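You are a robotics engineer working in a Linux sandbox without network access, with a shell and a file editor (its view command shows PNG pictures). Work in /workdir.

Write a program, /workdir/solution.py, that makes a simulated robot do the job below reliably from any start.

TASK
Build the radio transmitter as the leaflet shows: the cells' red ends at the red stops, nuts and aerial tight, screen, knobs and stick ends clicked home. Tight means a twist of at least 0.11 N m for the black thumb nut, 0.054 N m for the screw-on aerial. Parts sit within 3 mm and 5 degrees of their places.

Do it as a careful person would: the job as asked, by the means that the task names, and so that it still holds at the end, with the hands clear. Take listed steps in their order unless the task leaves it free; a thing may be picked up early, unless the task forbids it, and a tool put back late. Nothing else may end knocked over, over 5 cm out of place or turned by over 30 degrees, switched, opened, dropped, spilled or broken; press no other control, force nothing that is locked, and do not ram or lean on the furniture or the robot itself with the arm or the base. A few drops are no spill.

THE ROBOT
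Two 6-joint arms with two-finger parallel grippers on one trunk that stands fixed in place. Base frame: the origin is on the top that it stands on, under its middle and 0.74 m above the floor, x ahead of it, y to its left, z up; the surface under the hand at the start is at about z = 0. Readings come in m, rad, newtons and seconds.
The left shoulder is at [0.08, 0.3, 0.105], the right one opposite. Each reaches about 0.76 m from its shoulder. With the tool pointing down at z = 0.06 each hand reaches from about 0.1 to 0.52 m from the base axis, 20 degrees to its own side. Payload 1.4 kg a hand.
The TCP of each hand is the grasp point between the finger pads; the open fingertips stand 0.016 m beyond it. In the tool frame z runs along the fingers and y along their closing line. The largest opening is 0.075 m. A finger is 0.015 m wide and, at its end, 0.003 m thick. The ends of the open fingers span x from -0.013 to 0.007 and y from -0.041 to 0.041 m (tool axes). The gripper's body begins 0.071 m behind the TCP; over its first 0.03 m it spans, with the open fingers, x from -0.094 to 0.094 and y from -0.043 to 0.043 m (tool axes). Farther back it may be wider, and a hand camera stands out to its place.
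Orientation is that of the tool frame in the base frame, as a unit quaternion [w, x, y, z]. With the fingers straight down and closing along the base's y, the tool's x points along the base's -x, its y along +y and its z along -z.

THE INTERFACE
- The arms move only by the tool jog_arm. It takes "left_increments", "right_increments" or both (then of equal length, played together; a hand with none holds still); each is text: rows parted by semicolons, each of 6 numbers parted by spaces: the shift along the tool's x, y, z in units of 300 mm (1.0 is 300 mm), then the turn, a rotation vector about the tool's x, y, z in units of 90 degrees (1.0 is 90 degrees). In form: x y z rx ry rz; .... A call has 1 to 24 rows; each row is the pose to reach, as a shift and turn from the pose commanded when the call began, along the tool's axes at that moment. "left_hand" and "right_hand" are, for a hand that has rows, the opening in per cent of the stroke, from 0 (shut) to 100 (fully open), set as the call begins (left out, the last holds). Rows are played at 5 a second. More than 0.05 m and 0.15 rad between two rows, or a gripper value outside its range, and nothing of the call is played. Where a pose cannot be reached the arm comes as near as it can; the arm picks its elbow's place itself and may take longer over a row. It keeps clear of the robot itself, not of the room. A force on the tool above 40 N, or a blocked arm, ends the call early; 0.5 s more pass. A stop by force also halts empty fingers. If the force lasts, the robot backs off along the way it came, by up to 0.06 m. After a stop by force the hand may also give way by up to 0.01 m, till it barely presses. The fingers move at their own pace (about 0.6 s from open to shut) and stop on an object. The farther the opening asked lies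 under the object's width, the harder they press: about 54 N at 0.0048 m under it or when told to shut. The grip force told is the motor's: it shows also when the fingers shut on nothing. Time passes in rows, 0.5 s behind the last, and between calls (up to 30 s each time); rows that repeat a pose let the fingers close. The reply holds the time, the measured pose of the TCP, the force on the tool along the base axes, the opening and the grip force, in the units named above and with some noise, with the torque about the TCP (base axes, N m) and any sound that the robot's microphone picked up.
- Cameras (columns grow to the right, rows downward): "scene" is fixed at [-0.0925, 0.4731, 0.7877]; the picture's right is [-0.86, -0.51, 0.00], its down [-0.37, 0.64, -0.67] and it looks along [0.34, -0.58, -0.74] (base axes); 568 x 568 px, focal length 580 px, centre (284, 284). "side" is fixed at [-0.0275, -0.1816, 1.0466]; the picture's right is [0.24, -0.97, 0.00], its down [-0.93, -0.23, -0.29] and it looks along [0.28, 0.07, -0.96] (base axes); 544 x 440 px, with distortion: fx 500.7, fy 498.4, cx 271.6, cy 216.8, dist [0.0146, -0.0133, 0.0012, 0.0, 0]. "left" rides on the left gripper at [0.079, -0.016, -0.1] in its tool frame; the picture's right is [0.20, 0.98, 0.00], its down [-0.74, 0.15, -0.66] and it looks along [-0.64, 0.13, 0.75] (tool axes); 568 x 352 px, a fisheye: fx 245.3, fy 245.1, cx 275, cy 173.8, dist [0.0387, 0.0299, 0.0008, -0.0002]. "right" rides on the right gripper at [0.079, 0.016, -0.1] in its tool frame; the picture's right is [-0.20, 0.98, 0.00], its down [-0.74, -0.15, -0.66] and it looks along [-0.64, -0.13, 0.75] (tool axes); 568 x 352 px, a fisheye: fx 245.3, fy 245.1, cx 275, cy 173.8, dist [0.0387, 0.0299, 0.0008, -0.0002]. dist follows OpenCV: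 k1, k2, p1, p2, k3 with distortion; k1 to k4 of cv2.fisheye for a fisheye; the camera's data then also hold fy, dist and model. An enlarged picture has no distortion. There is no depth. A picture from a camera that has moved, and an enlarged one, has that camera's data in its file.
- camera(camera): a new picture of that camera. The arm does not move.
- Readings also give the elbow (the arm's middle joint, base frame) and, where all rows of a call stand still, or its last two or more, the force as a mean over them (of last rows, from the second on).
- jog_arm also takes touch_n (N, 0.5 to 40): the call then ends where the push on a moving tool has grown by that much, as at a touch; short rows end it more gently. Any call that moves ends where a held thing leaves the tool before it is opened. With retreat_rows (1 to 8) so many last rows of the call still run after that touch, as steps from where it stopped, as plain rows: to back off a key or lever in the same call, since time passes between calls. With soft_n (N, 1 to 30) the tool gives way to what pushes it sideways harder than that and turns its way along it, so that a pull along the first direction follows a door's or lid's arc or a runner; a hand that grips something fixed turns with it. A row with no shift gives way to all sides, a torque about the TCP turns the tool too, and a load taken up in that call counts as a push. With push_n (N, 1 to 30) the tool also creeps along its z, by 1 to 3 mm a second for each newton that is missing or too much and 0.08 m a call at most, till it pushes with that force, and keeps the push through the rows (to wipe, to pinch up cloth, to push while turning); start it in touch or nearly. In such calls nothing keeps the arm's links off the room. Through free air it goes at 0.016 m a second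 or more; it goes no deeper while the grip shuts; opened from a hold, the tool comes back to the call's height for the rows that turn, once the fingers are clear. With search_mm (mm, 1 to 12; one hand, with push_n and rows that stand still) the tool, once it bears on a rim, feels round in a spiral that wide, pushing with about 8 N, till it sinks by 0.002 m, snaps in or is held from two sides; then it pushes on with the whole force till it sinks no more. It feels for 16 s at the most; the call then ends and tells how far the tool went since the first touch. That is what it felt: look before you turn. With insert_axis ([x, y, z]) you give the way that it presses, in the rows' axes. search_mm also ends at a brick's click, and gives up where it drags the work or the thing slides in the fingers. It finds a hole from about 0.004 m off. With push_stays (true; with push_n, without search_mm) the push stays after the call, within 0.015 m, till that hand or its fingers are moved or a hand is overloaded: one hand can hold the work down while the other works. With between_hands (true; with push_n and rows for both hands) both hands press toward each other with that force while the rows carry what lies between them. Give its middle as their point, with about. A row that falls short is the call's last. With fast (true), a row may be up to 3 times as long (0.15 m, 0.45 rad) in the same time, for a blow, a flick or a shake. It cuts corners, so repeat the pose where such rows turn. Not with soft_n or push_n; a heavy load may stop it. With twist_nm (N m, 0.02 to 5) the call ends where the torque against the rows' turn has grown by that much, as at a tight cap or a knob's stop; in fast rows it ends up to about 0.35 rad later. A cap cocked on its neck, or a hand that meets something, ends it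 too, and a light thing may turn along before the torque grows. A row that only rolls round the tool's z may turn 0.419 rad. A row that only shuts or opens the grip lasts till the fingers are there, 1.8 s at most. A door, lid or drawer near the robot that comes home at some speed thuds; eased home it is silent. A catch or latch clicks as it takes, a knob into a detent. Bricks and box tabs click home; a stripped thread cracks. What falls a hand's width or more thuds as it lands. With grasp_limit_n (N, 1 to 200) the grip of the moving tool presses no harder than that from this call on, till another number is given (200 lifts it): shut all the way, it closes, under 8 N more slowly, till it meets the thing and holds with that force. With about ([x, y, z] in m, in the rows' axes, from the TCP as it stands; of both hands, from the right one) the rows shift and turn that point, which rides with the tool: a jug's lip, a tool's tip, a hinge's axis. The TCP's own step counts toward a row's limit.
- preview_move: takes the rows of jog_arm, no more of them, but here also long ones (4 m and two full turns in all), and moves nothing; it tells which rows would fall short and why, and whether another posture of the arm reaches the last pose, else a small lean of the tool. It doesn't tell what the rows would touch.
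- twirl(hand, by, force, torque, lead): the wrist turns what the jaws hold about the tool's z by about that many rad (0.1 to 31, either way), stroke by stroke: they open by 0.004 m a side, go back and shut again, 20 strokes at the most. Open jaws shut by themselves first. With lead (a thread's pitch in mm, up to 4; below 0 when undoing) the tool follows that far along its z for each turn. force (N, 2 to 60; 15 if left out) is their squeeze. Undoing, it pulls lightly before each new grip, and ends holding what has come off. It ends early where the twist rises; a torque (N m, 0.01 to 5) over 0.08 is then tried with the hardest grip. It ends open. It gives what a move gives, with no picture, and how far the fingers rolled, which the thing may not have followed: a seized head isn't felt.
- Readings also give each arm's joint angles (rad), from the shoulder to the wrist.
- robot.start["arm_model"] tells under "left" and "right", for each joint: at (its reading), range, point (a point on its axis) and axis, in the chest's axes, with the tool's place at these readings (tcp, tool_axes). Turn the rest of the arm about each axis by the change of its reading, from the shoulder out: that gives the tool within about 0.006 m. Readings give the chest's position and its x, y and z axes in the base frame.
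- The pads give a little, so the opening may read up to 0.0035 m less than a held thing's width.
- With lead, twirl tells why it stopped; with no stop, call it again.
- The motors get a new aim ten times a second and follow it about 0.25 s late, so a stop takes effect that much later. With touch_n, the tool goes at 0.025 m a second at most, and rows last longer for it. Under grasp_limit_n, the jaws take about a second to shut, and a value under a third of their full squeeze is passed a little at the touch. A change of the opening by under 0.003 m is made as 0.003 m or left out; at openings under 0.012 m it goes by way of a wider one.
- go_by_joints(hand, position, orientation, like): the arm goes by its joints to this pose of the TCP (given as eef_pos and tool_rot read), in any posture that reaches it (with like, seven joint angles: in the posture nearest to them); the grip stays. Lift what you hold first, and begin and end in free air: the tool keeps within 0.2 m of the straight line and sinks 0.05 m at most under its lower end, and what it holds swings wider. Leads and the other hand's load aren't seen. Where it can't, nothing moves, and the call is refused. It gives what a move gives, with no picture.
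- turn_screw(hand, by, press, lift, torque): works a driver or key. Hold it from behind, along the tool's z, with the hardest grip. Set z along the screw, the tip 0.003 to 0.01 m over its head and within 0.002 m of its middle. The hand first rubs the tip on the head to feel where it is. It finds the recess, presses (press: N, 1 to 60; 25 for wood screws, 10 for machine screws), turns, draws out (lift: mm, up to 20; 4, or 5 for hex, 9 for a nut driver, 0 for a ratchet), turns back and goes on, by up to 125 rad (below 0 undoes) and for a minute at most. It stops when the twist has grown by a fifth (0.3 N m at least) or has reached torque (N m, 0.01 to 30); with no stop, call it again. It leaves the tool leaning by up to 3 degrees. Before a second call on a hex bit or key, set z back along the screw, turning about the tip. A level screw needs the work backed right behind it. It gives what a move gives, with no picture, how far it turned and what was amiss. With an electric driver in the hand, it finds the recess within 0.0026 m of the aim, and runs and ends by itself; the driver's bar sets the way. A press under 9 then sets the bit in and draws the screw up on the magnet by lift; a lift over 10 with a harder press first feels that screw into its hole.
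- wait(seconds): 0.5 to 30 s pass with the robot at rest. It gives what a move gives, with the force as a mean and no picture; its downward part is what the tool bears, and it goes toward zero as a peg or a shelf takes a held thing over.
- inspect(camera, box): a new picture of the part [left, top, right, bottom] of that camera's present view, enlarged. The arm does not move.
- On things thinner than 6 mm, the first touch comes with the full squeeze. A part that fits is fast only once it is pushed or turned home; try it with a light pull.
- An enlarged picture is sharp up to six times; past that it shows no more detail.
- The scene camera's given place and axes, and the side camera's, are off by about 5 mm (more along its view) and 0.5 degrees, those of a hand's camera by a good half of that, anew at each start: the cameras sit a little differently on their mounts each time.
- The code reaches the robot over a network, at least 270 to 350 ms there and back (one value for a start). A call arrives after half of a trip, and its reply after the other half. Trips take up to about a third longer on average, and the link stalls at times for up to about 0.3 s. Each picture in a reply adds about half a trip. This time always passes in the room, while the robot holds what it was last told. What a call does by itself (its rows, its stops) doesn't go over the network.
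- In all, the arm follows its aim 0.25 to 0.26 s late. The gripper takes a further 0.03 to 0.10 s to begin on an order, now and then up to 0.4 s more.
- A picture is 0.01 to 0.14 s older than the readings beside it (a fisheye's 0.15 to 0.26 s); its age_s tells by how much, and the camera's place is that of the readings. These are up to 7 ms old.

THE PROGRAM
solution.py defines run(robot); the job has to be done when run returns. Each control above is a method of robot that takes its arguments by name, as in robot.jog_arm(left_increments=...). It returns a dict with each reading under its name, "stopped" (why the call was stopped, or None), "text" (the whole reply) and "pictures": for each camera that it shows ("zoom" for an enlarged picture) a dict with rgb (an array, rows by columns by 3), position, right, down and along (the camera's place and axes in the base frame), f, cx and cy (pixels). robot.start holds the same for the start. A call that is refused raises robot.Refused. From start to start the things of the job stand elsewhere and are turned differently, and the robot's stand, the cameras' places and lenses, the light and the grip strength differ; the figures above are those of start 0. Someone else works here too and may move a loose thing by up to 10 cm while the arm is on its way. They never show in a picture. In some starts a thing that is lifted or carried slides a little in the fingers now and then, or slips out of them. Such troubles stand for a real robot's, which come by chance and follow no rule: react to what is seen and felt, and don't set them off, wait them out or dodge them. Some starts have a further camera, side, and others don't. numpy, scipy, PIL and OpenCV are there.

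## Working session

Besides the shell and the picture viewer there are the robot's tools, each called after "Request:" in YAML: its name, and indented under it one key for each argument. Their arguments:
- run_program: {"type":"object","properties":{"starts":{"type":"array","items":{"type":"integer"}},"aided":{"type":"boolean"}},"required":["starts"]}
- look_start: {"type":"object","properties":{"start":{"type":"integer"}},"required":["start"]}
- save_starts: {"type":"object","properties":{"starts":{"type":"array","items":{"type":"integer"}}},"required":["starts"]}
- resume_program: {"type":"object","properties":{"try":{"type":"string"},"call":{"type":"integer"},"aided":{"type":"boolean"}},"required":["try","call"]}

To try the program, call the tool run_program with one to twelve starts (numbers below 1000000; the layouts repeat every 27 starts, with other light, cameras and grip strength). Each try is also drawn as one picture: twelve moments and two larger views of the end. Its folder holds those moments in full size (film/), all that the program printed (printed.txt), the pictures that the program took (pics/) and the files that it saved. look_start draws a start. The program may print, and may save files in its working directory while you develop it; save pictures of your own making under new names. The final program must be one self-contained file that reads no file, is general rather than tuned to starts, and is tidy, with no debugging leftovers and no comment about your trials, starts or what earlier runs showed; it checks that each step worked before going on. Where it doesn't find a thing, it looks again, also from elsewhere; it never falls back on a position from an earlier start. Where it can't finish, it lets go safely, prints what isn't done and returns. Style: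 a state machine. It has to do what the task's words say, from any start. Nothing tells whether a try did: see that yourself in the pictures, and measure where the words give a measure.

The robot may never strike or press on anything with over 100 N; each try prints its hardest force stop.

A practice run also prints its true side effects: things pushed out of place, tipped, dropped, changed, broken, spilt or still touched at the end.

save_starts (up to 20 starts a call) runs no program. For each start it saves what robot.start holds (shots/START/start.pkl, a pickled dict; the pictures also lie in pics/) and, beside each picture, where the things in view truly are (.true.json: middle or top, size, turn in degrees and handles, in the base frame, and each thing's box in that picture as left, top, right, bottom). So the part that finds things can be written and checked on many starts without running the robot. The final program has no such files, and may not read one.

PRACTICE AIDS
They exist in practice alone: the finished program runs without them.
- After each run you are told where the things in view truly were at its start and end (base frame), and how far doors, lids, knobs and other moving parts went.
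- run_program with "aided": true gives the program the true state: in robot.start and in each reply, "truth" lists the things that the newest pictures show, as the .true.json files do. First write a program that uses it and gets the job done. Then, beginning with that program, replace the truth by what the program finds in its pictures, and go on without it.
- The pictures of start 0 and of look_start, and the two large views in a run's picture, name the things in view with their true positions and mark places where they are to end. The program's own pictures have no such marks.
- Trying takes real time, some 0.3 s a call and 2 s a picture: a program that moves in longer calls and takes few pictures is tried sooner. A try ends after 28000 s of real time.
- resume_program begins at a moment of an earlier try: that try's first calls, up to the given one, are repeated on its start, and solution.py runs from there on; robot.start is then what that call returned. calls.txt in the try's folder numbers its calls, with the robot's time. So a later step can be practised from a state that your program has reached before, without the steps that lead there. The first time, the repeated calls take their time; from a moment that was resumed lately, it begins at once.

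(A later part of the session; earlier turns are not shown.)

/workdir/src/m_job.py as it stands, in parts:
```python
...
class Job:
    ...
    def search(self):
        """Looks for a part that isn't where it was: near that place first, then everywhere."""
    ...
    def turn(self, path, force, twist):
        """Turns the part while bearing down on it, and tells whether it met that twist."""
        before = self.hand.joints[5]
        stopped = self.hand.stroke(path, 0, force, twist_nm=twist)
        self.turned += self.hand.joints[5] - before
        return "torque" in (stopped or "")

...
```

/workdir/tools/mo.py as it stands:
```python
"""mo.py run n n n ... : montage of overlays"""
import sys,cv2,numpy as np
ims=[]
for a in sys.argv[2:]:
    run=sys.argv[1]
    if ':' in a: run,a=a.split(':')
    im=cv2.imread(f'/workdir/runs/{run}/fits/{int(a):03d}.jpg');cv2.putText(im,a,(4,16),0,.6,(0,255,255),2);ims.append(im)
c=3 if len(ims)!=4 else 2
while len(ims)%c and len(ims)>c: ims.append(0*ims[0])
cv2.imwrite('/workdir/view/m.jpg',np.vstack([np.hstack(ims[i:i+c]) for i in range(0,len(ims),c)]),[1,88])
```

View /workdir/view/m1.jpg

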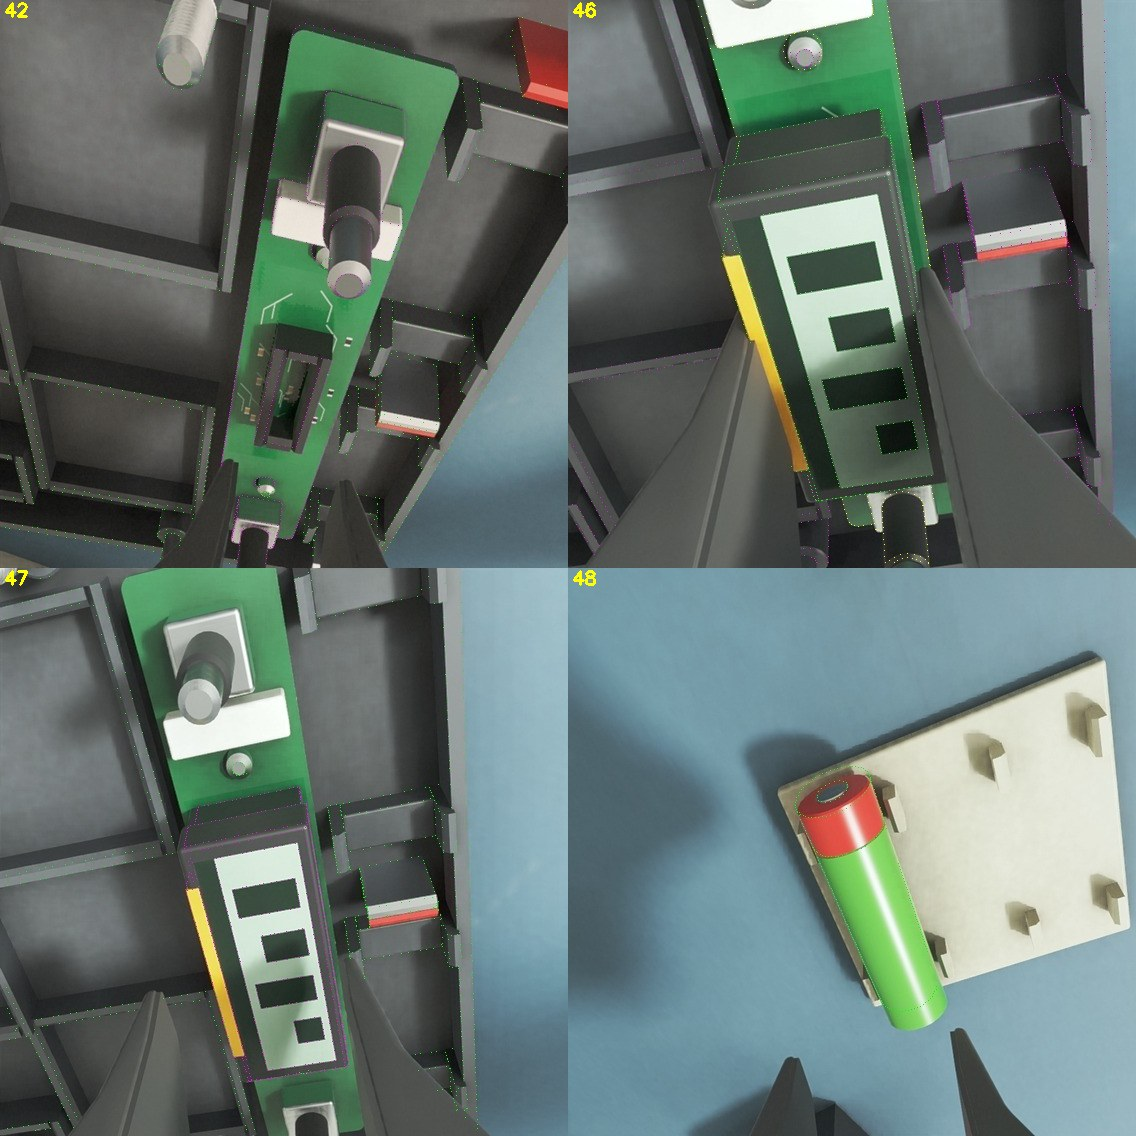

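View /workdir/view/m.jpg

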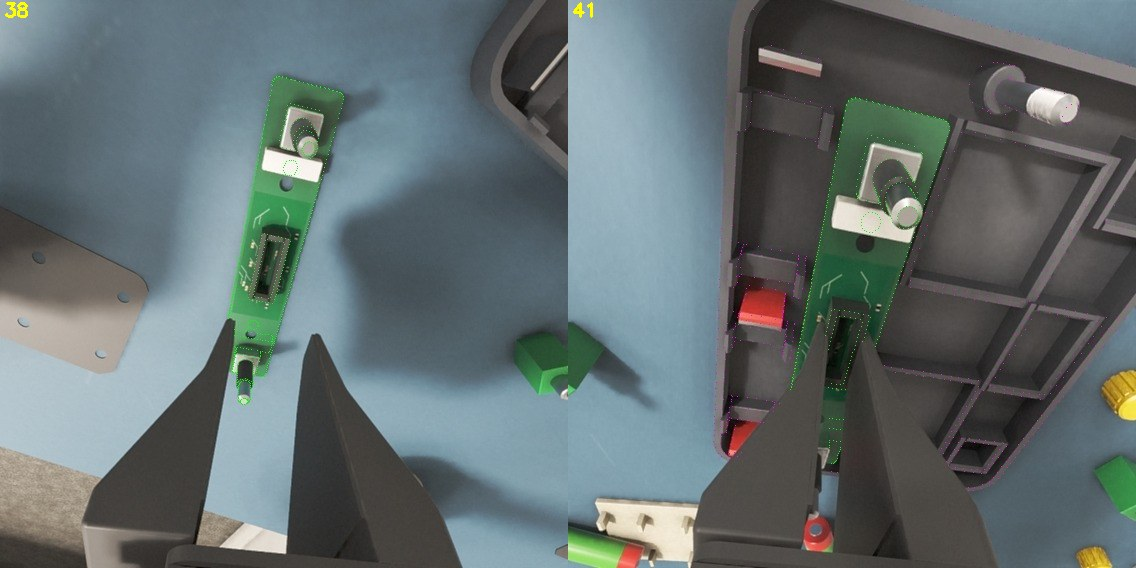

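```bash
cd /workdir; awk '$1>=150 && $1<=186' runs/024_start162/log.txt | grep -v 'ORACLE' | cut -c1-150; python tools/mo.py 024_start162 49 51 52 53
```

```text
 150  297.6    glide [ -1.96  -0.26 -47.39] left [-0.08 -0.26 -3.16  0.05  0.46 -0.13]
 151  299.4    glide [ -0.08  -0.26 -17.16] left [ 0.67  0.4   0.54 -0.08  0.04  0.01]
 152  300.4    glide [0.67 0.4  0.54] left [ 0.67  0.49  0.29  0.07 -0.09 -0.01]
 153  301.4    glide [0.67 0.49 0.29] left [-0.4  -0.27  0.21  0.01  0.02  0.04]
 154  303.7    jog_arm right {'right_hand': 0.0} F [-0.5, -0.5, -0.9] T 0.01 op 0.017 54.2  
 155  305.3    glide [ 0.  0. 25.] left [ 0.23  0.41  1.72 -0.04 -0.18 -0.13]
 156  305.3  pic 49 load cell True 0.793 off [ -3.61   0.28  -3.33  -0.2  -11.1   -0.23] SLID
 156  305.3 == carry cell pat 0.97 real 399 cpu 41 mem 298
 157  310.0    travel right 5 q [1.32 0.78 0.89 1.28 0.09 0.88] left [ 1.17 -0.81  5.09  0.64 -0.23  0.05]
 158  310.0  pic 50 load cell True 0.748 off [ 0.27 -0.02 -0.35  0.04  0.03  0.26] 
 158  310.0  pic 50 locate back shell True 0.757 523 moved [ 0.9   0.21 -0.12  0.01 -0.06  0.01] z -0.2 tilt 0.05
 158  310.0 == align cell pat 0.97 real 407 cpu 41 mem 298
 159  312.2    glide [  1.52  -0.27 -32.89] left [-0.58  0.45  2.94  0.18 -0.24 -0.16]
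 160  313.3    glide [-0.58  0.45  2.94] left [ 0.74  0.4   1.04  0.01  0.04 -0.05]
 161  313.3  pic 51 load cell True 0.768 off [ 0.28  0.02 -0.38  0.07  0.08  0.17] 
 161  313.3  pic 51 locate back shell True 0.738 460 moved [-1.21  0.6  -0.12  0.04  0.14  0.13] z -0.3 tilt 0.11
 162  315.2    glide [-0.5   0.88  0.84] left [-0.39  0.1   0.65  0.02 -0.12 -0.05]
 163  316.2    glide [-0.39  0.1   0.65] left [-0.55  0.68  0.14  0.22  0.05  0.06]
 164  317.4    glide [-0.55  0.68  0.14] left [-0.82  0.09  1.43  0.13  0.02 -0.  ]
 165  318.5    glide [-0.82  0.09  1.43] left [ 0.06  0.47  1.26 -0.1  -0.01 -0.06]
 165  318.5 == insert cell pat 0.97 real 418 cpu 41 mem 301
 166  319.9    glide [ 0.05  0.47 -5.  ] left [-0.15 -0.07  0.92  0.03  0.   -0.1 ]
 167  321.3    glide [-0.16 -0.07 -3.32] left [-0.29 -0.53 -2.4   0.03  0.01 -0.09]
 168  323.0    press 2.5 [ 0.27 -0.32  2.78 -0.64  0.11  0.08]
 168  323.0 == check cell pat 0.97 real 424 cpu 41 mem 301 h 2.8
 171  327.4    glide [ 0.  0. 30.] left [-0.68  1.81  6.04  0.96 -0.06 -0.22]
 172  327.4  pic 52 locate back shell False 0.291 566 moved [0. 0. 0. 0. 0. 0.] z -0.3 tilt 0.11
 172  327.4  pic 52 locate back shell False 0.295 566 moved [0. 0. 0. 0. 0. 0.] z -0.3 tilt 0.11
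 172  327.4    seated? cell 0.381 [ 1.4  -2.87 17.74  0.59 -1.18 -0.98]
 173  331.9    travel right 3 q [1.32 0.18 1.83 0.47 0.34 1.85] left [ 1.1   0.84 -0.75  0.35 -0.05  0.14]
 174  331.9  pic 53 locate back shell True 0.758 700 moved [-0.43  4.26  0.3   0.03 -0.14  0.28] z 0.0 tilt 0.04
 174  331.9    seated? cell 0.491 [-0.42  2.4  -2.46  0.31 -0.37  0.06]
 175  334.1    travel right 1 q [1.19 0.15 1.91 0.35 0.11 1.79] left [ 0.53 -1.32 -1.61 -0.03  0.   -0.  ]
 176  334.1  pic 54 locate back shell True 0.762 700 moved [-1.35  0.62  0.05 -0.02  0.04  0.2 ] z 0.1 tilt 0.01
 176  334.1    seated? cell 0.593 [ -4.21   0.6  -12.61   1.15  -2.59   0.06]
 176  334.1 == choose cell pat 0.90 real 445 cpu 43 mem 301
 176  334.1 plan cell [0.17 0.14 0.01] 11 3.2s None
```

View /workdir/view/m.jpg

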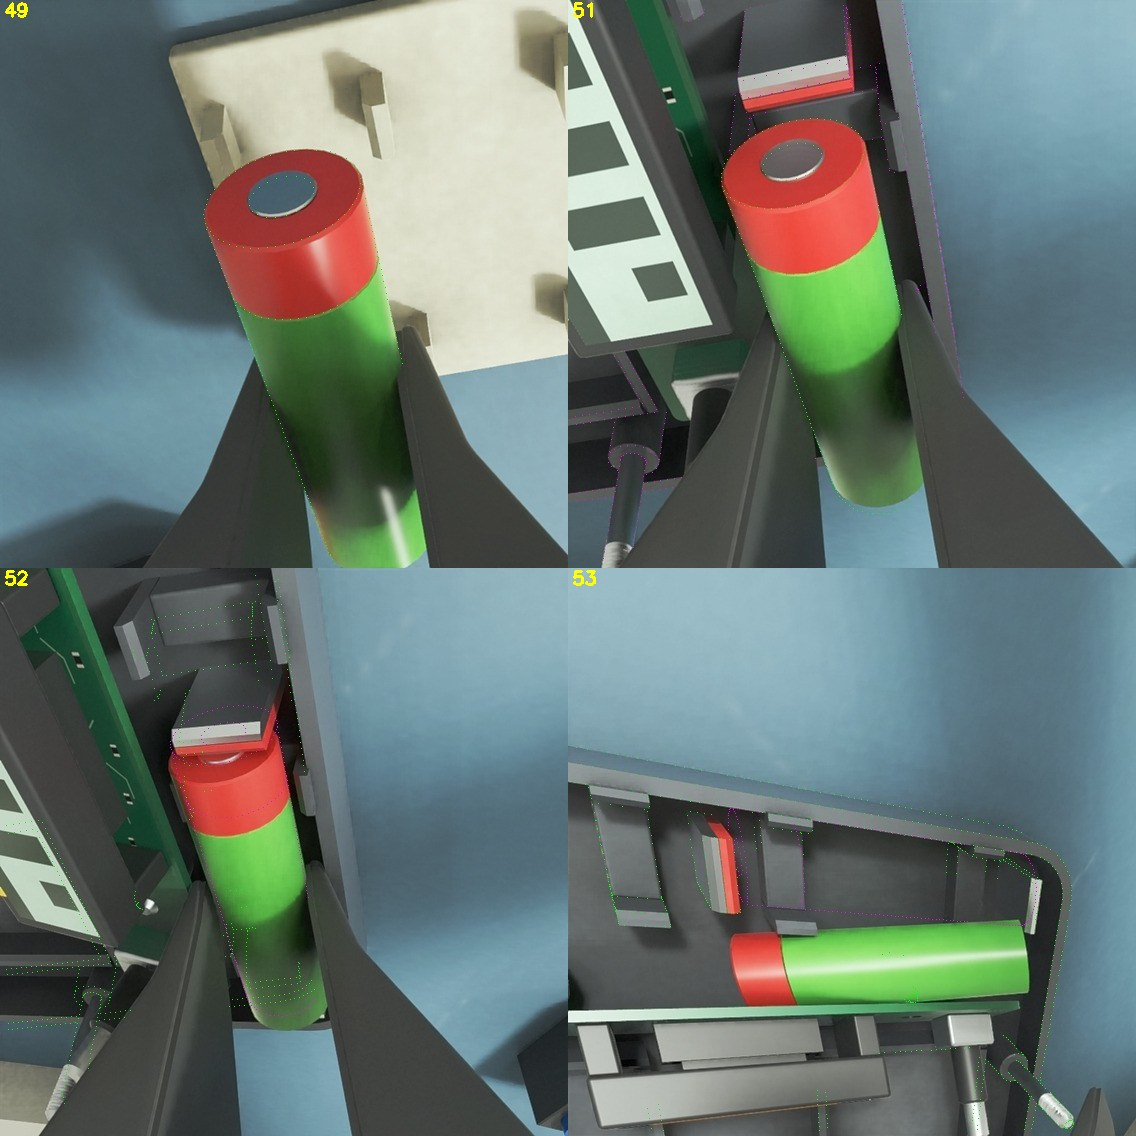

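```bash
cd /workdir; awk '$1>=962 && $1<=1010' runs/024_start181/log.txt | grep -v 'ORACLE\|travel\|merit' | cut -c1-200 | sed 's/real.*//' | head -50; grep ' find aerial' runs/024_start181/log.txt
```

```text
 962 1711.7  pic 182 locate face shell True 0.684 478 moved [-0.08 -0.38  0.17 -0.07 -0.01  0.06] z 18.3 tilt 0.48
 962 1711.7    seated? stick end 0.717 [-0.07 -0.05  3.04  0.47  1.14 -0.01]
 962 1711.7 == choose aerial pat 1.00 
 962 1711.7 plan aerial [ 0.31 -0.07  0.01] 1 0.7s [('right', 45, '', 11, 25, 0.46, array([ 0.34, -0.07,  0.01])), ('right', 45, '', 11, 25, 0.46, array([0.22, 0.02, 0.  ]))]
 962 1711.7 == approach aerial pat 0.97 
 968 1721.3  pic 183 locate aerial True 0.619 358 moved [ 5.79 -0.8   0.76 -0.08 -0.35 -1.64] z 9.3 tilt 93.75
 968 1721.3 == grasp aerial pat 0.97 
 969 1723.8    glide [  5.77  -0.64 -45.1 ] left [-1.   -0.87  1.5   0.31 -0.06  0.09]
 970 1725.5    glide [ -1.    -0.87 -12.5 ] left [-0.16 -0.68 -0.12  0.37  0.12  0.17]
 971 1726.5    glide [-0.16 -0.68 -0.12] left [-0.83  0.16 -0.48 -0.04  0.08 -0.09]
 972 1727.5    glide [-0.83  0.16 -0.48] left [-0.63 -0.2  -0.33 -0.    0.03  0.19]
 973 1729.3    jog_arm right {'right_hand': 0.0} F [0.2, -0.8, 1.0] T 0.03 op 0.014 54.8  
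 975 1732.4    glide [-6.62 -0.56 58.61] left [-0.54  0.59  1.86  0.43  0.09  0.17]
 975 1732.4 == choose aerial pat 0.92 
 975 1732.4 plan aerial [ 0.32 -0.07  0.01] 1 0.8s [('left', 45, '', 11, 25, 0.45, array([ 0.34, -0.07,  0.01])), ('left', 45, '', 11, 25, 0.47, array([ 0.18, -0.02,  0.  ]))]
 975 1732.4 == approach aerial pat 0.90 
 981 1742.1  pic 184 locate aerial True 0.642 352 moved [ 0.15 -2.78 -0.82 -0.2  -1.2  -0.75] z 8.5 tilt 94.97
 981 1742.1 == grasp aerial pat 0.90 
 982 1744.7    glide [ -0.27  -3.53 -47.83] left [-0.02 -1.15 -0.23 -0.13 -0.27 -0.2 ]
 983 1746.3    glide [ -0.02  -1.15 -14.23] left [ 0.77 -0.12 -1.54 -0.33 -0.22 -0.03]
 984 1747.3    glide [ 0.77 -0.12 -1.54] left [ 0.42 -0.23 -1.35  0.06  0.21  0.1 ]
 985 1748.3    glide [ 0.42 -0.23 -1.35] left [ 0.02  0.07 -1.17  0.1  -0.01  0.05]
 986 1750.1    jog_arm left {'left_hand': 0.0} F [-0.7, 0.9, 0.4] T 0.0 op 0.015 55.2  
 988 1753.4    glide [ 0.09  3.99 60.35] left [-0.96 -0.1  -1.21  0.05  0.21 -0.16]
 988 1753.4 == choose aerial pat 0.85 
 988 1753.4 plan aerial [ 0.32 -0.07  0.01] 1 0.9s [('right', 45, '', 11, 25, 0.46, array([ 0.34, -0.07,  0.01])), ('right', 45, '', 11, 25, 0.46, array([0.22, 0.02, 0.  ]))]
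 988 1753.4 == approach aerial pat 0.82 
 994 1763.2  pic 185 locate aerial True 0.641 352 moved [-1.58  1.81  0.63  0.23  0.96  0.19] z 9.1 tilt 93.99
 994 1763.2 == grasp aerial pat 0.82 
 995 1765.8    glide [ -1.51   1.2  -45.5 ] left [-1.09 -0.64 -0.16  0.04 -0.34  0.23]
 996 1767.4    glide [ -1.09  -0.64 -14.16] left [-1.38 -0.04 -0.48  0.34 -0.37  0.08]
 997 1768.5    glide [-1.38 -0.04 -0.48] left [-0.81 -0.82 -1.13  0.17  0.18  0.02]
 998 1769.7    glide [-0.81 -0.82 -1.13] left [-0.72 -0.53 -0.9  -0.14  0.12  0.05]
 999 1771.5    jog_arm right {'right_hand': 0.0} F [0.8, -0.4, 0.0] T 0.0 op 0.015 54.7  
1001 1774.6    glide [ 0.89 -0.15 58.77] left [-0.91  0.55  0.82  0.15 -0.05 -0.25]
1001 1774.6 == choose aerial pat 0.77 
1001 1774.6 plan aerial [ 0.31 -0.07  0.01] 1 0.8s [('right', 90, '', 11, 25, 0.21, array([ 0.34, -0.07,  0.01])), ('right', 90, '', 11, 25, 0.17, array([ 0.32, -0.04,  0.01]))]
1001 1774.6 == approach aerial pat 0.75 
1006 1780.0  pic 186 locate aerial True 0.733 354 moved [-4.08 -0.62 -0.28  0.52  1.3  -0.22] z 8.8 tilt 92.64
1006 1780.0 == grasp aerial pat 0.75 
1007 1782.5    glide [ -4.68  -1.89 -47.61] left [ 0.38 -0.57  0.71 -0.09 -0.22  0.24]
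1008 1784.2    glide [  0.38  -0.57 -13.29] left [-0.12  0.04  0.69  0.04 -0.13 -0.22]
1009 1786.0    jog_arm right {'right_hand': 0.0} F [1.1, 1.0, 0.2] T -0.01 op 0.009 54.9  
1010 1787.6    glide [ 0.  0. 25.] left [ 0.35  0.38  0.85 -0.13 -0.13 -0.14]
  86  175.0 find aerial 18 1.0s 0.85 [0.31, -0.067] z-0.1 0.52 [0.554, 0.08] z1.0
```

```bash
cd /workdir; awk '$1>=530 && $1<=622' runs/024_start167/log.txt | grep -v 'ORACLE\|travel\|merit\|take_aim' | sed 's/real.*//; s/jog_arm//; s/the commanded pose.*//; s/_hand//' | cut -c1-230 | awk 'NR<=14 || NR>38' | head -75
```

```text
 530 1005.1    glide [ 0.  0. 25.] left [ 1.61  1.    2.43  0.08 -0.24  0.05]
 531 1005.1  pic 120 load thumb nut True 0.608 off [ 0.22 -0.    0.28 -0.1   1.4   0.12] 
 531 1005.1 == carry thumb nut pat 0.97 
 534 1016.2  pic 121 load thumb nut True 0.656 off [ 0.18 -0.01  0.35 -0.11  1.47  0.08] 
 534 1016.2  pic 121 locate face shell True 0.796 216 moved [-1.14  0.14 -0.14  0.15  0.28  0.31] z 17.7 tilt 0.07
 534 1016.2    guide back shell 0.803 140 [ 0.85  0.37 -0.06  0.07  0.09  0.03]
 534 1016.2 == align thumb nut pat 0.97 
 535 1018.2    glide [ 1.92  0.99 -2.54] left [ 1.9   1.4   2.27  0.35 -0.1  -0.26]
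 536 1019.2    glide [ 1.9   1.4  -3.66] left [ 0.38  0.34 -0.96 -0.11  0.01  0.11]
 537 1019.2  pic 122 load thumb nut True 0.654 off [ 0.16  0.01  0.36 -0.05  1.47  0.04] 
 537 1019.2  pic 122 locate face shell True 0.794 196 moved [ 0.3  -0.57 -0.28  0.04  0.18 -0.19] z 17.4 tilt 0.20
 537 1019.2    guide back shell 0.896 108 [-0.07 -0.17  0.01 -0.29  0.   -0.14]
 538 1021.3    glide [ 0.39 -0.4  -1.28] left [ 1.23  0.48  1.4   0.09 -0.23  0.05]
 539 1022.4    glide [1.23 0.48 1.4 ] left [ 0.51  1.43  0.79  0.33 -0.15  0.11]
 558 1058.0 == tighten thumb nut pat 0.97 
 560 1060.8    stroke 1 by 0.08 left [ 0.2  -1.01  0.47 -0.07  0.05 -0.04]
 561 1060.8  pic 124 locate face shell True 0.73 406 moved [-1.58  0.67  0.34  0.02  0.03  0.36] z 18.5 tilt 0.35
 562 1063.2    stroke 2 by -0.00 left [ 0.   -1.09  0.41 -0.17  0.09  0.11]
 563 1064.9     right {'right': 0.0} F [0.5, 0.2, 0.2] T 0.02 op 0.021 55.3  
 564 1066.6    press 8 [-1.12 -0.09  1.41 -0.68 -1.37 -0.22]
 565 1071.6    stroke 20 by 0.69 left [ 0.25 -0.07  2.37  0.16 -0.2   0.08]
 566 1073.1 == run_down thumb nut pat 0.96 
 567 1074.6    stroke 1 by 0.13 left [-0.    0.    2.06  0.22 -0.23  0.16]
 568 1076.7    stroke 5 by -0.97 left [ 0.05 -1.39  0.76  0.07  0.15  0.09]
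 569 1079.6     right {'twist_nm': 0.12, 'right': 0.0} F [0.7, 1.9, 1.8] T -0.04 op 0.021 54.5 STOP stopped in row 7 (right hand): the torque grew by the amount asked; 
 569 1079.6    stroke 7 by 0.43 left [  0.75  -0.37   2.02  -0.15  -0.33 -31.56]
 569 1079.6 == tighten thumb nut pat 0.96 
 571 1082.6    stroke 3 by -0.30 left [-0.59 -1.21  0.41 -0.07 -0.03 -0.22]
 572 1082.6  pic 125 locate face shell True 0.711 380 moved [ 1.64 -0.26  0.44  0.06  0.01 -0.15] z 18.9 tilt 0.38
 573 1085.0    stroke 2 by 0.01 left [ 0.45  0.5   0.64  0.2  -0.16  0.17]
 574 1086.7     right {'right': 0.0} F [0.0, 0.2, 0.6] T -0.04 op 0.021 55.2  
 575 1088.4    press 8 [-0.61  0.02  1.39 -0.49 -1.18 -0.35]
 576 1093.9    stroke 20 by 0.69 left [ 1.21 -0.07  2.42  0.27 -0.6   0.15]
 577 1095.1 == run_down thumb nut pat 0.96 
 578 1096.7    stroke 1 by 0.13 left [ 0.97  0.22  2.31  0.32 -0.38 -0.02]
 579 1099.1    stroke 5 by -0.97 left [-0.26 -2.19  0.1  -0.21  0.17  0.03]
 580 1101.5     right {'twist_nm': 0.12, 'right': 0.0} F [1.2, 2.0, 2.0] T -0.04 op 0.021 55.4 STOP stopped in row 4 (right hand): the torque grew by the amount asked; 
 580 1101.5    stroke 7 by 0.13 left [  1.49  -0.71   0.47  -0.08  -0.43 -48.99]
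 580 1101.5 == tighten thumb nut pat 0.96 
 582 1104.4    stroke 2 by 0.01 left [-0.52 -0.81  0.24 -0.12 -0.01  0.06]
 583 1104.4  pic 126 locate face shell True 0.709 406 moved [-0.41  0.51  0.32  0.05 -0.04 -0.04] z 19.3 tilt 0.37
 584 1106.9    stroke 2 by 0.00 left [ 0.46  0.27  0.71  0.14 -0.19  0.13]
 585 1108.7     right {'right': 0.0} F [0.7, 0.5, 0.4] T 0.06 op 0.021 54.6  
 586 1110.4    press 8 [-0.06 -0.71  1.43 -0.66 -1.12 -0.38]
 587 1116.3    stroke 20 by 0.69 left [ 1.31  0.39  2.8   0.58 -0.64  0.01]
 588 1117.6 == run_down thumb nut pat 0.95 
 589 1119.2    stroke 1 by 0.13 left [ 0.68  0.87  2.07  0.52 -0.38 -0.06]
 590 1120.5     right {'fast': True, 'right': 47.733333333333334} F [0.4, 0.4, 0.6] T 0.01 op 0.036 0.0 STOP stopped in row 1 (right hand): the force on the tool passed its limit at 40 N (the readings are from after the stop); 
 590 1120.5    stroke 5 by -0.00 left [ 0.79  0.76  9.03  2.04 -0.33 55.94]
 592 1123.8    stroke 5 by -0.97 left [ 0.55 -1.81  0.28 -0.15  0.25 -0.01]
 593 1125.8     right {'twist_nm': 0.12, 'right': 0.0} F [0.3, 2.7, 2.5] T -0.07 op 0.021 54.8 STOP stopped in row 5 (right hand): the torque grew by the amount asked; 
 593 1125.8    stroke 7 by 0.20 left [  2.03  -0.32   0.27   0.02  -0.17 -45.  ]
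 593 1125.8 == tighten thumb nut pat 0.95 
 595 1128.8    stroke 2 by -0.06 left [-0.02 -1.04  0.63  0.16 -0.08  0.02]
 596 1128.8  pic 127 locate face shell True 0.729 398 moved [ 0.79 -0.62 -0.19  0.   -0.07 -0.16] z 19.1 tilt 0.32
 597 1131.2    stroke 2 by 0.00 left [-0.5  -0.67 -0.11 -0.07 -0.12  0.09]
 598 1132.9     right {'right': 0.0} F [1.2, 1.0, 1.0] T 0.04 op 0.021 55.1  
 599 1134.6    press 8 [-0.29 -0.27  1.54 -0.56 -1.17 -0.23]
 600 1140.9    stroke 20 by 0.70 left [ 1.43  0.19  2.18  0.43 -0.51  0.36]
 601 1142.2 == run_down thumb nut pat 0.95 
 602 1143.5    stroke 1 by 0.12 left [ 1.    0.65  1.75  0.37 -0.49 -0.32]
 603 1145.8    stroke 5 by -0.97 left [ 0.66 -2.32  0.47 -0.15  0.18 -0.05]
 604 1148.0     right {'twist_nm': 0.12, 'right': 0.0} F [1.1, 1.2, 1.4] T -0.06 op 0.021 55.3 STOP stopped in row 5 (right hand): the torque grew by the amount asked; 
 604 1148.0    stroke 7 by 0.28 left [  1.04  -0.62   0.88   0.01  -0.32 -40.5 ]
 604 1148.0 == tighten thumb nut pat 0.95 
 606 1150.9    stroke 2 by -0.14 left [-0.4  -0.95  0.59 -0.18 -0.11 -0.03]
 607 1150.9  pic 128 locate face shell True 0.721 397 moved [-0.13  0.01  0.03  0.06 -0.06 -0.  ] z 19.1 tilt 0.32
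 608 1153.4    stroke 2 by 0.00 left [ 0.72 -1.37  0.67 -0.01 -0.18 -0.14]
 609 1155.2     right {'right': 0.0} F [0.7, 1.0, -0.1] T 0.03 op 0.021 55.1  
 610 1156.9    press 8 [-0.41 -0.07  1.19 -0.62 -1.12 -0.22]
 611 1162.0    stroke 20 by 0.70 left [ 1.15  0.06  2.83  0.54 -0.47  0.21]
 612 1163.3 == run_down thumb nut pat 0.94 
 613 1164.8    stroke 1 by 0.13 left [ 0.81  0.03  2.21  0.43 -0.55  0.03]
 614 1166.1     right {'fast': True, 'right': 47.733333333333334} F [0.1, 0.2, 0.6] T -0.01 op 0.036 0.0 STOP stopped in row 1 (right hand): the force on the tool passed its limit at 40 N (the readings are from after the stop); 
 614 1166.1    stroke 5 by -0.00 left [ 1.63  0.85  8.76  1.79 -0.47 56.1 ]
```

```bash
cd /workdir; sh() { awk -v a=$2 -v b=$3 '$1>=a && $1<=b' runs/024_start$1/log.txt | grep -v "ORACLE\|travel\|take_aim\|stroke\|$4" | sed 's/real.*//; s/jog_arm//; s/the commanded pose.*//; s/_hand//; s/array//g; s/^ *\([0-9]*\) *[0-9.]* */\1 /' | cut -c1-175; echo; }; sh 174 885 925 'glide\|guide\|locate'; sh 176 179 205 'zzz'; sh 168 680 695 glide; sh 169 775 790 glide
```

```text
886 pic 133 load stick end True 0.486 off [ 0.57  0.    0.06 -0.05  1.53 -0.04] 
886 == carry stick end pat 0.92 
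888 pic 134 load stick end True 0.611 off [-0.45  1.01  1.67 -1.2   2.72  0.09] SLID
888 == align stick end pat 0.92 
891 pic 135 load stick end True 0.625 off [-0.05  0.05 -0.06 -0.11 -0.29  0.03] 
895 == insert stick end pat 0.92 
898 press 2.5 [-0.54  0.19  7.64  0.05 -0.01 -0.21]
898 == push stick end pat 0.92 
899 press 10 [-0.3   0.11  7.33  0.15 -0.06 -0.1 ]
900 press 18 [-0.35  0.03  6.74  0.09 -0.16 -0.18]
901 press 25 [-0.35 -0.07  6.44  0.09 -0.16 -0.18]
902 press 31 [-0.94  1.43  3.76  0.76 -0.16 -0.07]
903 press 36 [-1.13  1.43  2.36  0.7  -0.26 -0.17]
903 == retry stick end pat 0.92 
905 == carry stick end pat 0.86 
907 pic 136 load stick end True 0.587 off [-0.56  0.06  0.26 -0.1  -0.61  0.06] 
907 == align stick end pat 0.86 
909 pic 137 load stick end True 0.61 off [-0.4   0.03  0.01 -0.01 -0.84  0.02] 
910 == insert stick end pat 0.86 
913 press 2.5 [-0.89  0.93  7.3   0.2   0.21  0.04]
913 == push stick end pat 0.86 
914 press 10 [-0.69  0.83  6.89  0.3   0.15  0.05]
915 press 18 [-0.68  0.53  6.59  0.3   0.15  0.05]
916 press 25 [-0.68  0.44  6.18  0.3   0.15  0.05]
917 press 31 [-0.75  1.74  3.22  0.86  0.21  0.05]
918 press 36 [-0.8   2.04  2.1   1.02  0.25  0.08]
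918 == retry stick end pat 0.86 
920 == put_aside stick end pat 0.80 
920 == set_down stick end pat 0.75 
922 pic 138 load stick end True 0.498 off [ 0.02 -0.32 -0.87  0.34 -1.16  0.05] 

179 pic 58 locate back shell True 0.72 700 moved [-1.83 -1.12  0.15  0.04  0.02  0.56] z 0.1 tilt 0.04
179 seated? cell 0.88 [ 0.67  0.06  0.68 -0.23  0.1  -0.21]
179 == choose cell pat 1.00 
179 plan cell [ 0.24 -0.12  0.01] 16 0.1s [('right', -70, '', 18, 32, 0.24, ([ 0.24, -0.12,  0.01])), ('right', -70, '', 18, 22, 1.18, ([0.19, 0.07, 0.02]))]
179 == approach cell pat 0.97 
184 pic 59 locate cell True 0.96 316 moved [ 1.14 -0.93 -1.58  1.97 -0.16 -0.03] z 8.3 tilt 89.67
184 merit 0.974
184 == grasp cell pat 0.97 
185 glide [  2.17  -2.36 -47.42] left [ 0.94 -0.43 -0.17 -0.09  0.12 -0.11]
186 glide [  0.94  -0.43 -14.17] left [ 0.63  0.19  0.52 -0.1   0.12 -0.11]
187 glide [0.63 0.19 0.52] left [ 0.62  0.5   0.42 -0.01 -0.11  0.  ]
188 glide [0.62 0.5  0.42] left [0.62 0.5  0.42 0.   0.   0.  ]
189 right {'right': 0.0} F [0.1, -0.1, 0.7] T -0.02 op 0.0 39.2  
191 glide [-2.13  2.15 61.34] left [ 0.69 -0.08  0.4  -0.32  0.03  0.03]
191 == choose cell pat 0.92 
191 plan cell [ 0.24 -0.12  0.01] 16 3.7s [('right', 90, '', 18, 32, 0.05, ([ 0.24, -0.12,  0.01])), ('right', 90, '', 18, 32, 0.01, ([0.1 , 0.02, 0.01]))]
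191 == approach cell pat 0.90 
197 pic 60 locate cell True 0.529 267 moved [ 31.32 -33.58   3.37  -1.89  -1.37  -0.83] z 11.7 tilt 91.42
197 merit 0.401
197 == choose cell pat 0.90 
197 plan cell [ 0.27 -0.16  0.01] 16 3.8s [('right', 90, '', 18, 32, 0.05, ([ 0.27, -0.16,  0.01])), ('right', 90, '', 18, 32, 0.01, ([0.1 , 0.02, 0.01]))]
197 == approach cell pat 0.87 
202 pic 61 locate cell True 0.899 316 moved [10.83 -3.39 -2.36 -2.61  2.03 -0.36] z 9.3 tilt 90.02
202 merit 0.919
202 == choose cell pat 0.87 
202 plan cell [ 0.28 -0.16  0.01] 16 3.7s [('right', 90, '', 18, 32, 0.04, ([ 0.28, -0.16,  0.01])), ('right', 90, '', 18, 32, 0.01, ([0.1 , 0.02, 0.01]))]
202 == approach cell pat 0.85 

680 pic 131 load stick end True 0.593 off [-2.54 -0.12  3.33 -0.14 -0.37 -0.19] 
686 pic 132 locate stick end True 0.542 147 moved [-0.08  0.62 -0.18 -0.04 -0.   -1.78] z -0.2 tilt 0.04
686 == choose stick end pat 0.95 
686 plan stick end [0.12 0.12 0.01] 2 0.0s [('left', 0, '', 14, 28, 0.01, ([0.12, 0.12, 0.  ])), ('left', 0, '', 14, 28, 0.33, ([ 0.31, -0.  ,  0.04]))]
686 == approach stick end pat 0.92 
692 pic 133 locate stick end False 0.095 188 moved [0. 0. 0. 0. 0. 0.] z -0.2 tilt 0.04
692 == search stick end pat 0.92 
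694 sweep [134] wall -0.618
694 find stick end 1 0.4s 0.93 [0.2, 0.168] z1.0 0.56 [0.024, -0.035] z0.0 0.55 [0.007, -0.053] z-0.0
694 == choose stick end pat 0.92 
694 plan stick end [0.2  0.17 0.01] 2 0.0s [('left', 0, '', 14, 28, 0.0, ([0.2 , 0.17, 0.  ])), ('left', 0, '', 14, 28, 0.33, ([ 0.31, -0.  ,  0.04]))]
694 == approach stick end pat 0.90 

776 pic 132 locate stick end True 0.519 138 moved [-0.63  0.17 -0.04  0.02  0.02  2.55] z -0.0 tilt 0.03
776 == choose stick end pat 0.95 
776 plan stick end [ 0.12 -0.07  0.01] 2 0.1s [('left', 0, '', 14, 28, 0.07, ([ 0.12, -0.07,  0.  ])), ('left', 0, '', 14, 28, 0.01, ([0.21, 0.05, 0.04]))]
776 == approach stick end pat 0.92 
783 pic 133 locate stick end True 0.532 231 moved [-0.45 -0.65 -0.08  0.03 -0.04  1.42] z -0.1 tilt 0.05
783 merit 0.604
783 == grasp stick end pat 0.92 
786 left {'left': 0.0} F [0.0, -0.6, 0.5] T 0.02 op 0.013 58.1  
788 pic 134 load stick end True 0.49 off [ 1.67  0.26 -2.97 -1.1  -0.48  0.03] 
788 == carry stick end pat 0.92 
790 pic 135 load stick end True 0.628 off [ 1.45 -0.22 -2.27  0.35  1.62  0.  ] 
790 pic 135 locate face shell False 0.49 201 moved [0. 0. 0. 0. 0. 0.] z 18.1 tilt 0.22
790 pic 135 locate face shell False 0.49 201 moved [0. 0. 0. 0. 0. 0.] z 18.1 tilt 0.22
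790 == track stick end pat 0.92 
```

```bash
cd /workdir; cat > tools/stats.py <<'EOF'
import sys,glob,re,collections
ent=collections.defaultdict(list);rim=collections.defaultdict(list);turn=collections.defaultdict(list);snap=collections.defaultdict(list)
for f in sorted(sum((glob.glob(f'/workdir/runs/{r}_*/log.txt') for r in sys.argv[1:]),[])):
    kind=None;hs=[];t=0;state=''
    for l in open(f):
        m=re.search(r'== (\w+) (.*?) pat',l)
        if m:
            if state=='insert':
                if m[1]=='retry': rim[kind]+=hs
                elif hs: ent[kind].append(hs[-1]);rim[kind]+=hs[:-1]
            if m[1]=='check' and state=='tighten': turn[kind].append(round(t))
            if m[1]=='check' and state=='push': snap[kind].append(force)
            if m[1]=='start_thread': t=0
            state,kind=m[1],m[2];hs=[]
        m=re.search(r'press ([\d.]+) \[(.*)\]',l)
        if m:
            force=int(float(m[1]))
            if m[1]=='2.5': hs.append(round(float(m[2].split()[2]),1))
        m=re.search(r'stroke \d+ by ([-\d.]+)',l)
        if m and float(m[1])>0: t+=float(m[1])
for k in ent: print(k,'\n in',*sorted(ent[k]),'\n rim',*sorted(rim[k])[:14],'n',len(rim[k]))
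for k in turn: print(k,sorted(turn[k]))
for k in snap: print(k,collections.Counter(snap[k]))
EOF
python tools/stats.py 021 024
```

```text
board 
 in -0.0 0.1 0.1 0.1 0.2 0.3 0.3 0.3 0.4 0.4 0.5 0.5 0.6 0.6 0.6 0.7 0.9 
 rim 6.0 6.1 6.1 6.1 6.1 6.1 6.2 6.2 6.2 6.2 6.2 6.2 6.2 6.2 n 70
screen 
 in 1.5 1.6 1.7 1.7 1.8 1.8 2.0 2.0 2.1 2.1 2.2 2.2 2.3 2.5 2.5 4.4 4.9 
 rim n 0
toggle 
 in 0.1 0.2 0.2 0.2 0.3 0.3 0.4 0.4 0.4 0.4 0.5 0.6 0.6 0.6 0.6 0.6 0.7 0.7 0.7 0.8 0.8 0.8 0.8 0.8 0.8 0.8 0.9 1.0 1.0 1.2 
 rim 3.9 5.0 5.4 5.8 6.8 7.0 7.4 9.2 9.2 9.4 n 10
module 
 in 0.2 0.4 0.7 0.8 0.8 0.8 0.9 0.9 1.0 1.0 1.0 1.1 1.2 1.4 
 rim 5.9 6.2 7.1 11.8 n 4
red gimbal 
 in 0.0 0.1 0.2 0.3 0.3 0.3 0.3 0.4 0.5 0.5 0.6 0.6 0.8 1.0 
 rim n 0
blue gimbal 
 in -0.1 0.1 0.1 0.1 0.2 0.3 0.3 0.3 0.3 0.4 0.4 0.4 0.4 0.6 
 rim n 0
face shell 
 in 0.2 0.2 0.4 0.5 0.6 0.6 1.1 1.2 1.4 1.4 1.6 1.6 1.9 2.0 
 rim n 0
thumb nut 
 in 3.3 3.4 3.6 3.7 3.8 3.9 4.1 4.1 4.2 4.2 4.3 4.3 4.5 4.6 4.6 4.8 4.9 4.9 5.1 5.2 5.7 5.7 6.1 6.1 6.2 6.7 7.7 
 rim 10.9 11.8 12.4 12.9 13.0 13.0 13.3 n 7
knob 
 in -0.9 -0.8 -0.4 -0.4 -0.3 -0.3 -0.3 -0.1 0.1 0.1 0.3 0.3 0.3 0.5 0.6 0.7 0.8 0.8 0.9 1.1 1.1 1.2 1.4 1.5 1.6 1.6 1.7 1.9 3.4 4.7 5.5 7.0 7.4 8.0 
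 rim 8.2 8.3 8.6 8.7 8.8 9.6 9.6 10.2 10.3 10.3 10.8 10.8 11.1 11.1 n 17
stick end 
 in 0.2 0.6 0.7 0.9 1.0 1.1 1.1 1.1 1.2 1.4 1.5 1.6 1.6 1.7 1.7 1.7 2.1 2.2 2.6 2.6 2.8 4.2 5.1 7.3 7.6 
 rim 8.2 9.2 9.3 9.4 10.3 10.4 10.4 10.4 10.7 n 9
cell 
 in 2.1 2.8 9.9 11.3 12.2 12.3 13.1 13.2 13.8 
 rim n 0
aerial 
 in 1.7 2.3 2.4 2.4 2.8 4.5 5.0 5.3 5.4 5.7 
 rim n 0
thumb nut [1, 27, 28, 34, 35, 35, 35, 35, 35, 35, 35, 35, 36, 36, 36, 36, 36, 36, 36, 36, 37, 38, 38, 38, 39, 39, 39]
aerial [33, 33, 34, 35, 35, 35, 35, 35, 35, 36]
screen Counter({25: 15, 18: 1})
knob Counter({18: 24})
stick end Counter({18: 23})
```

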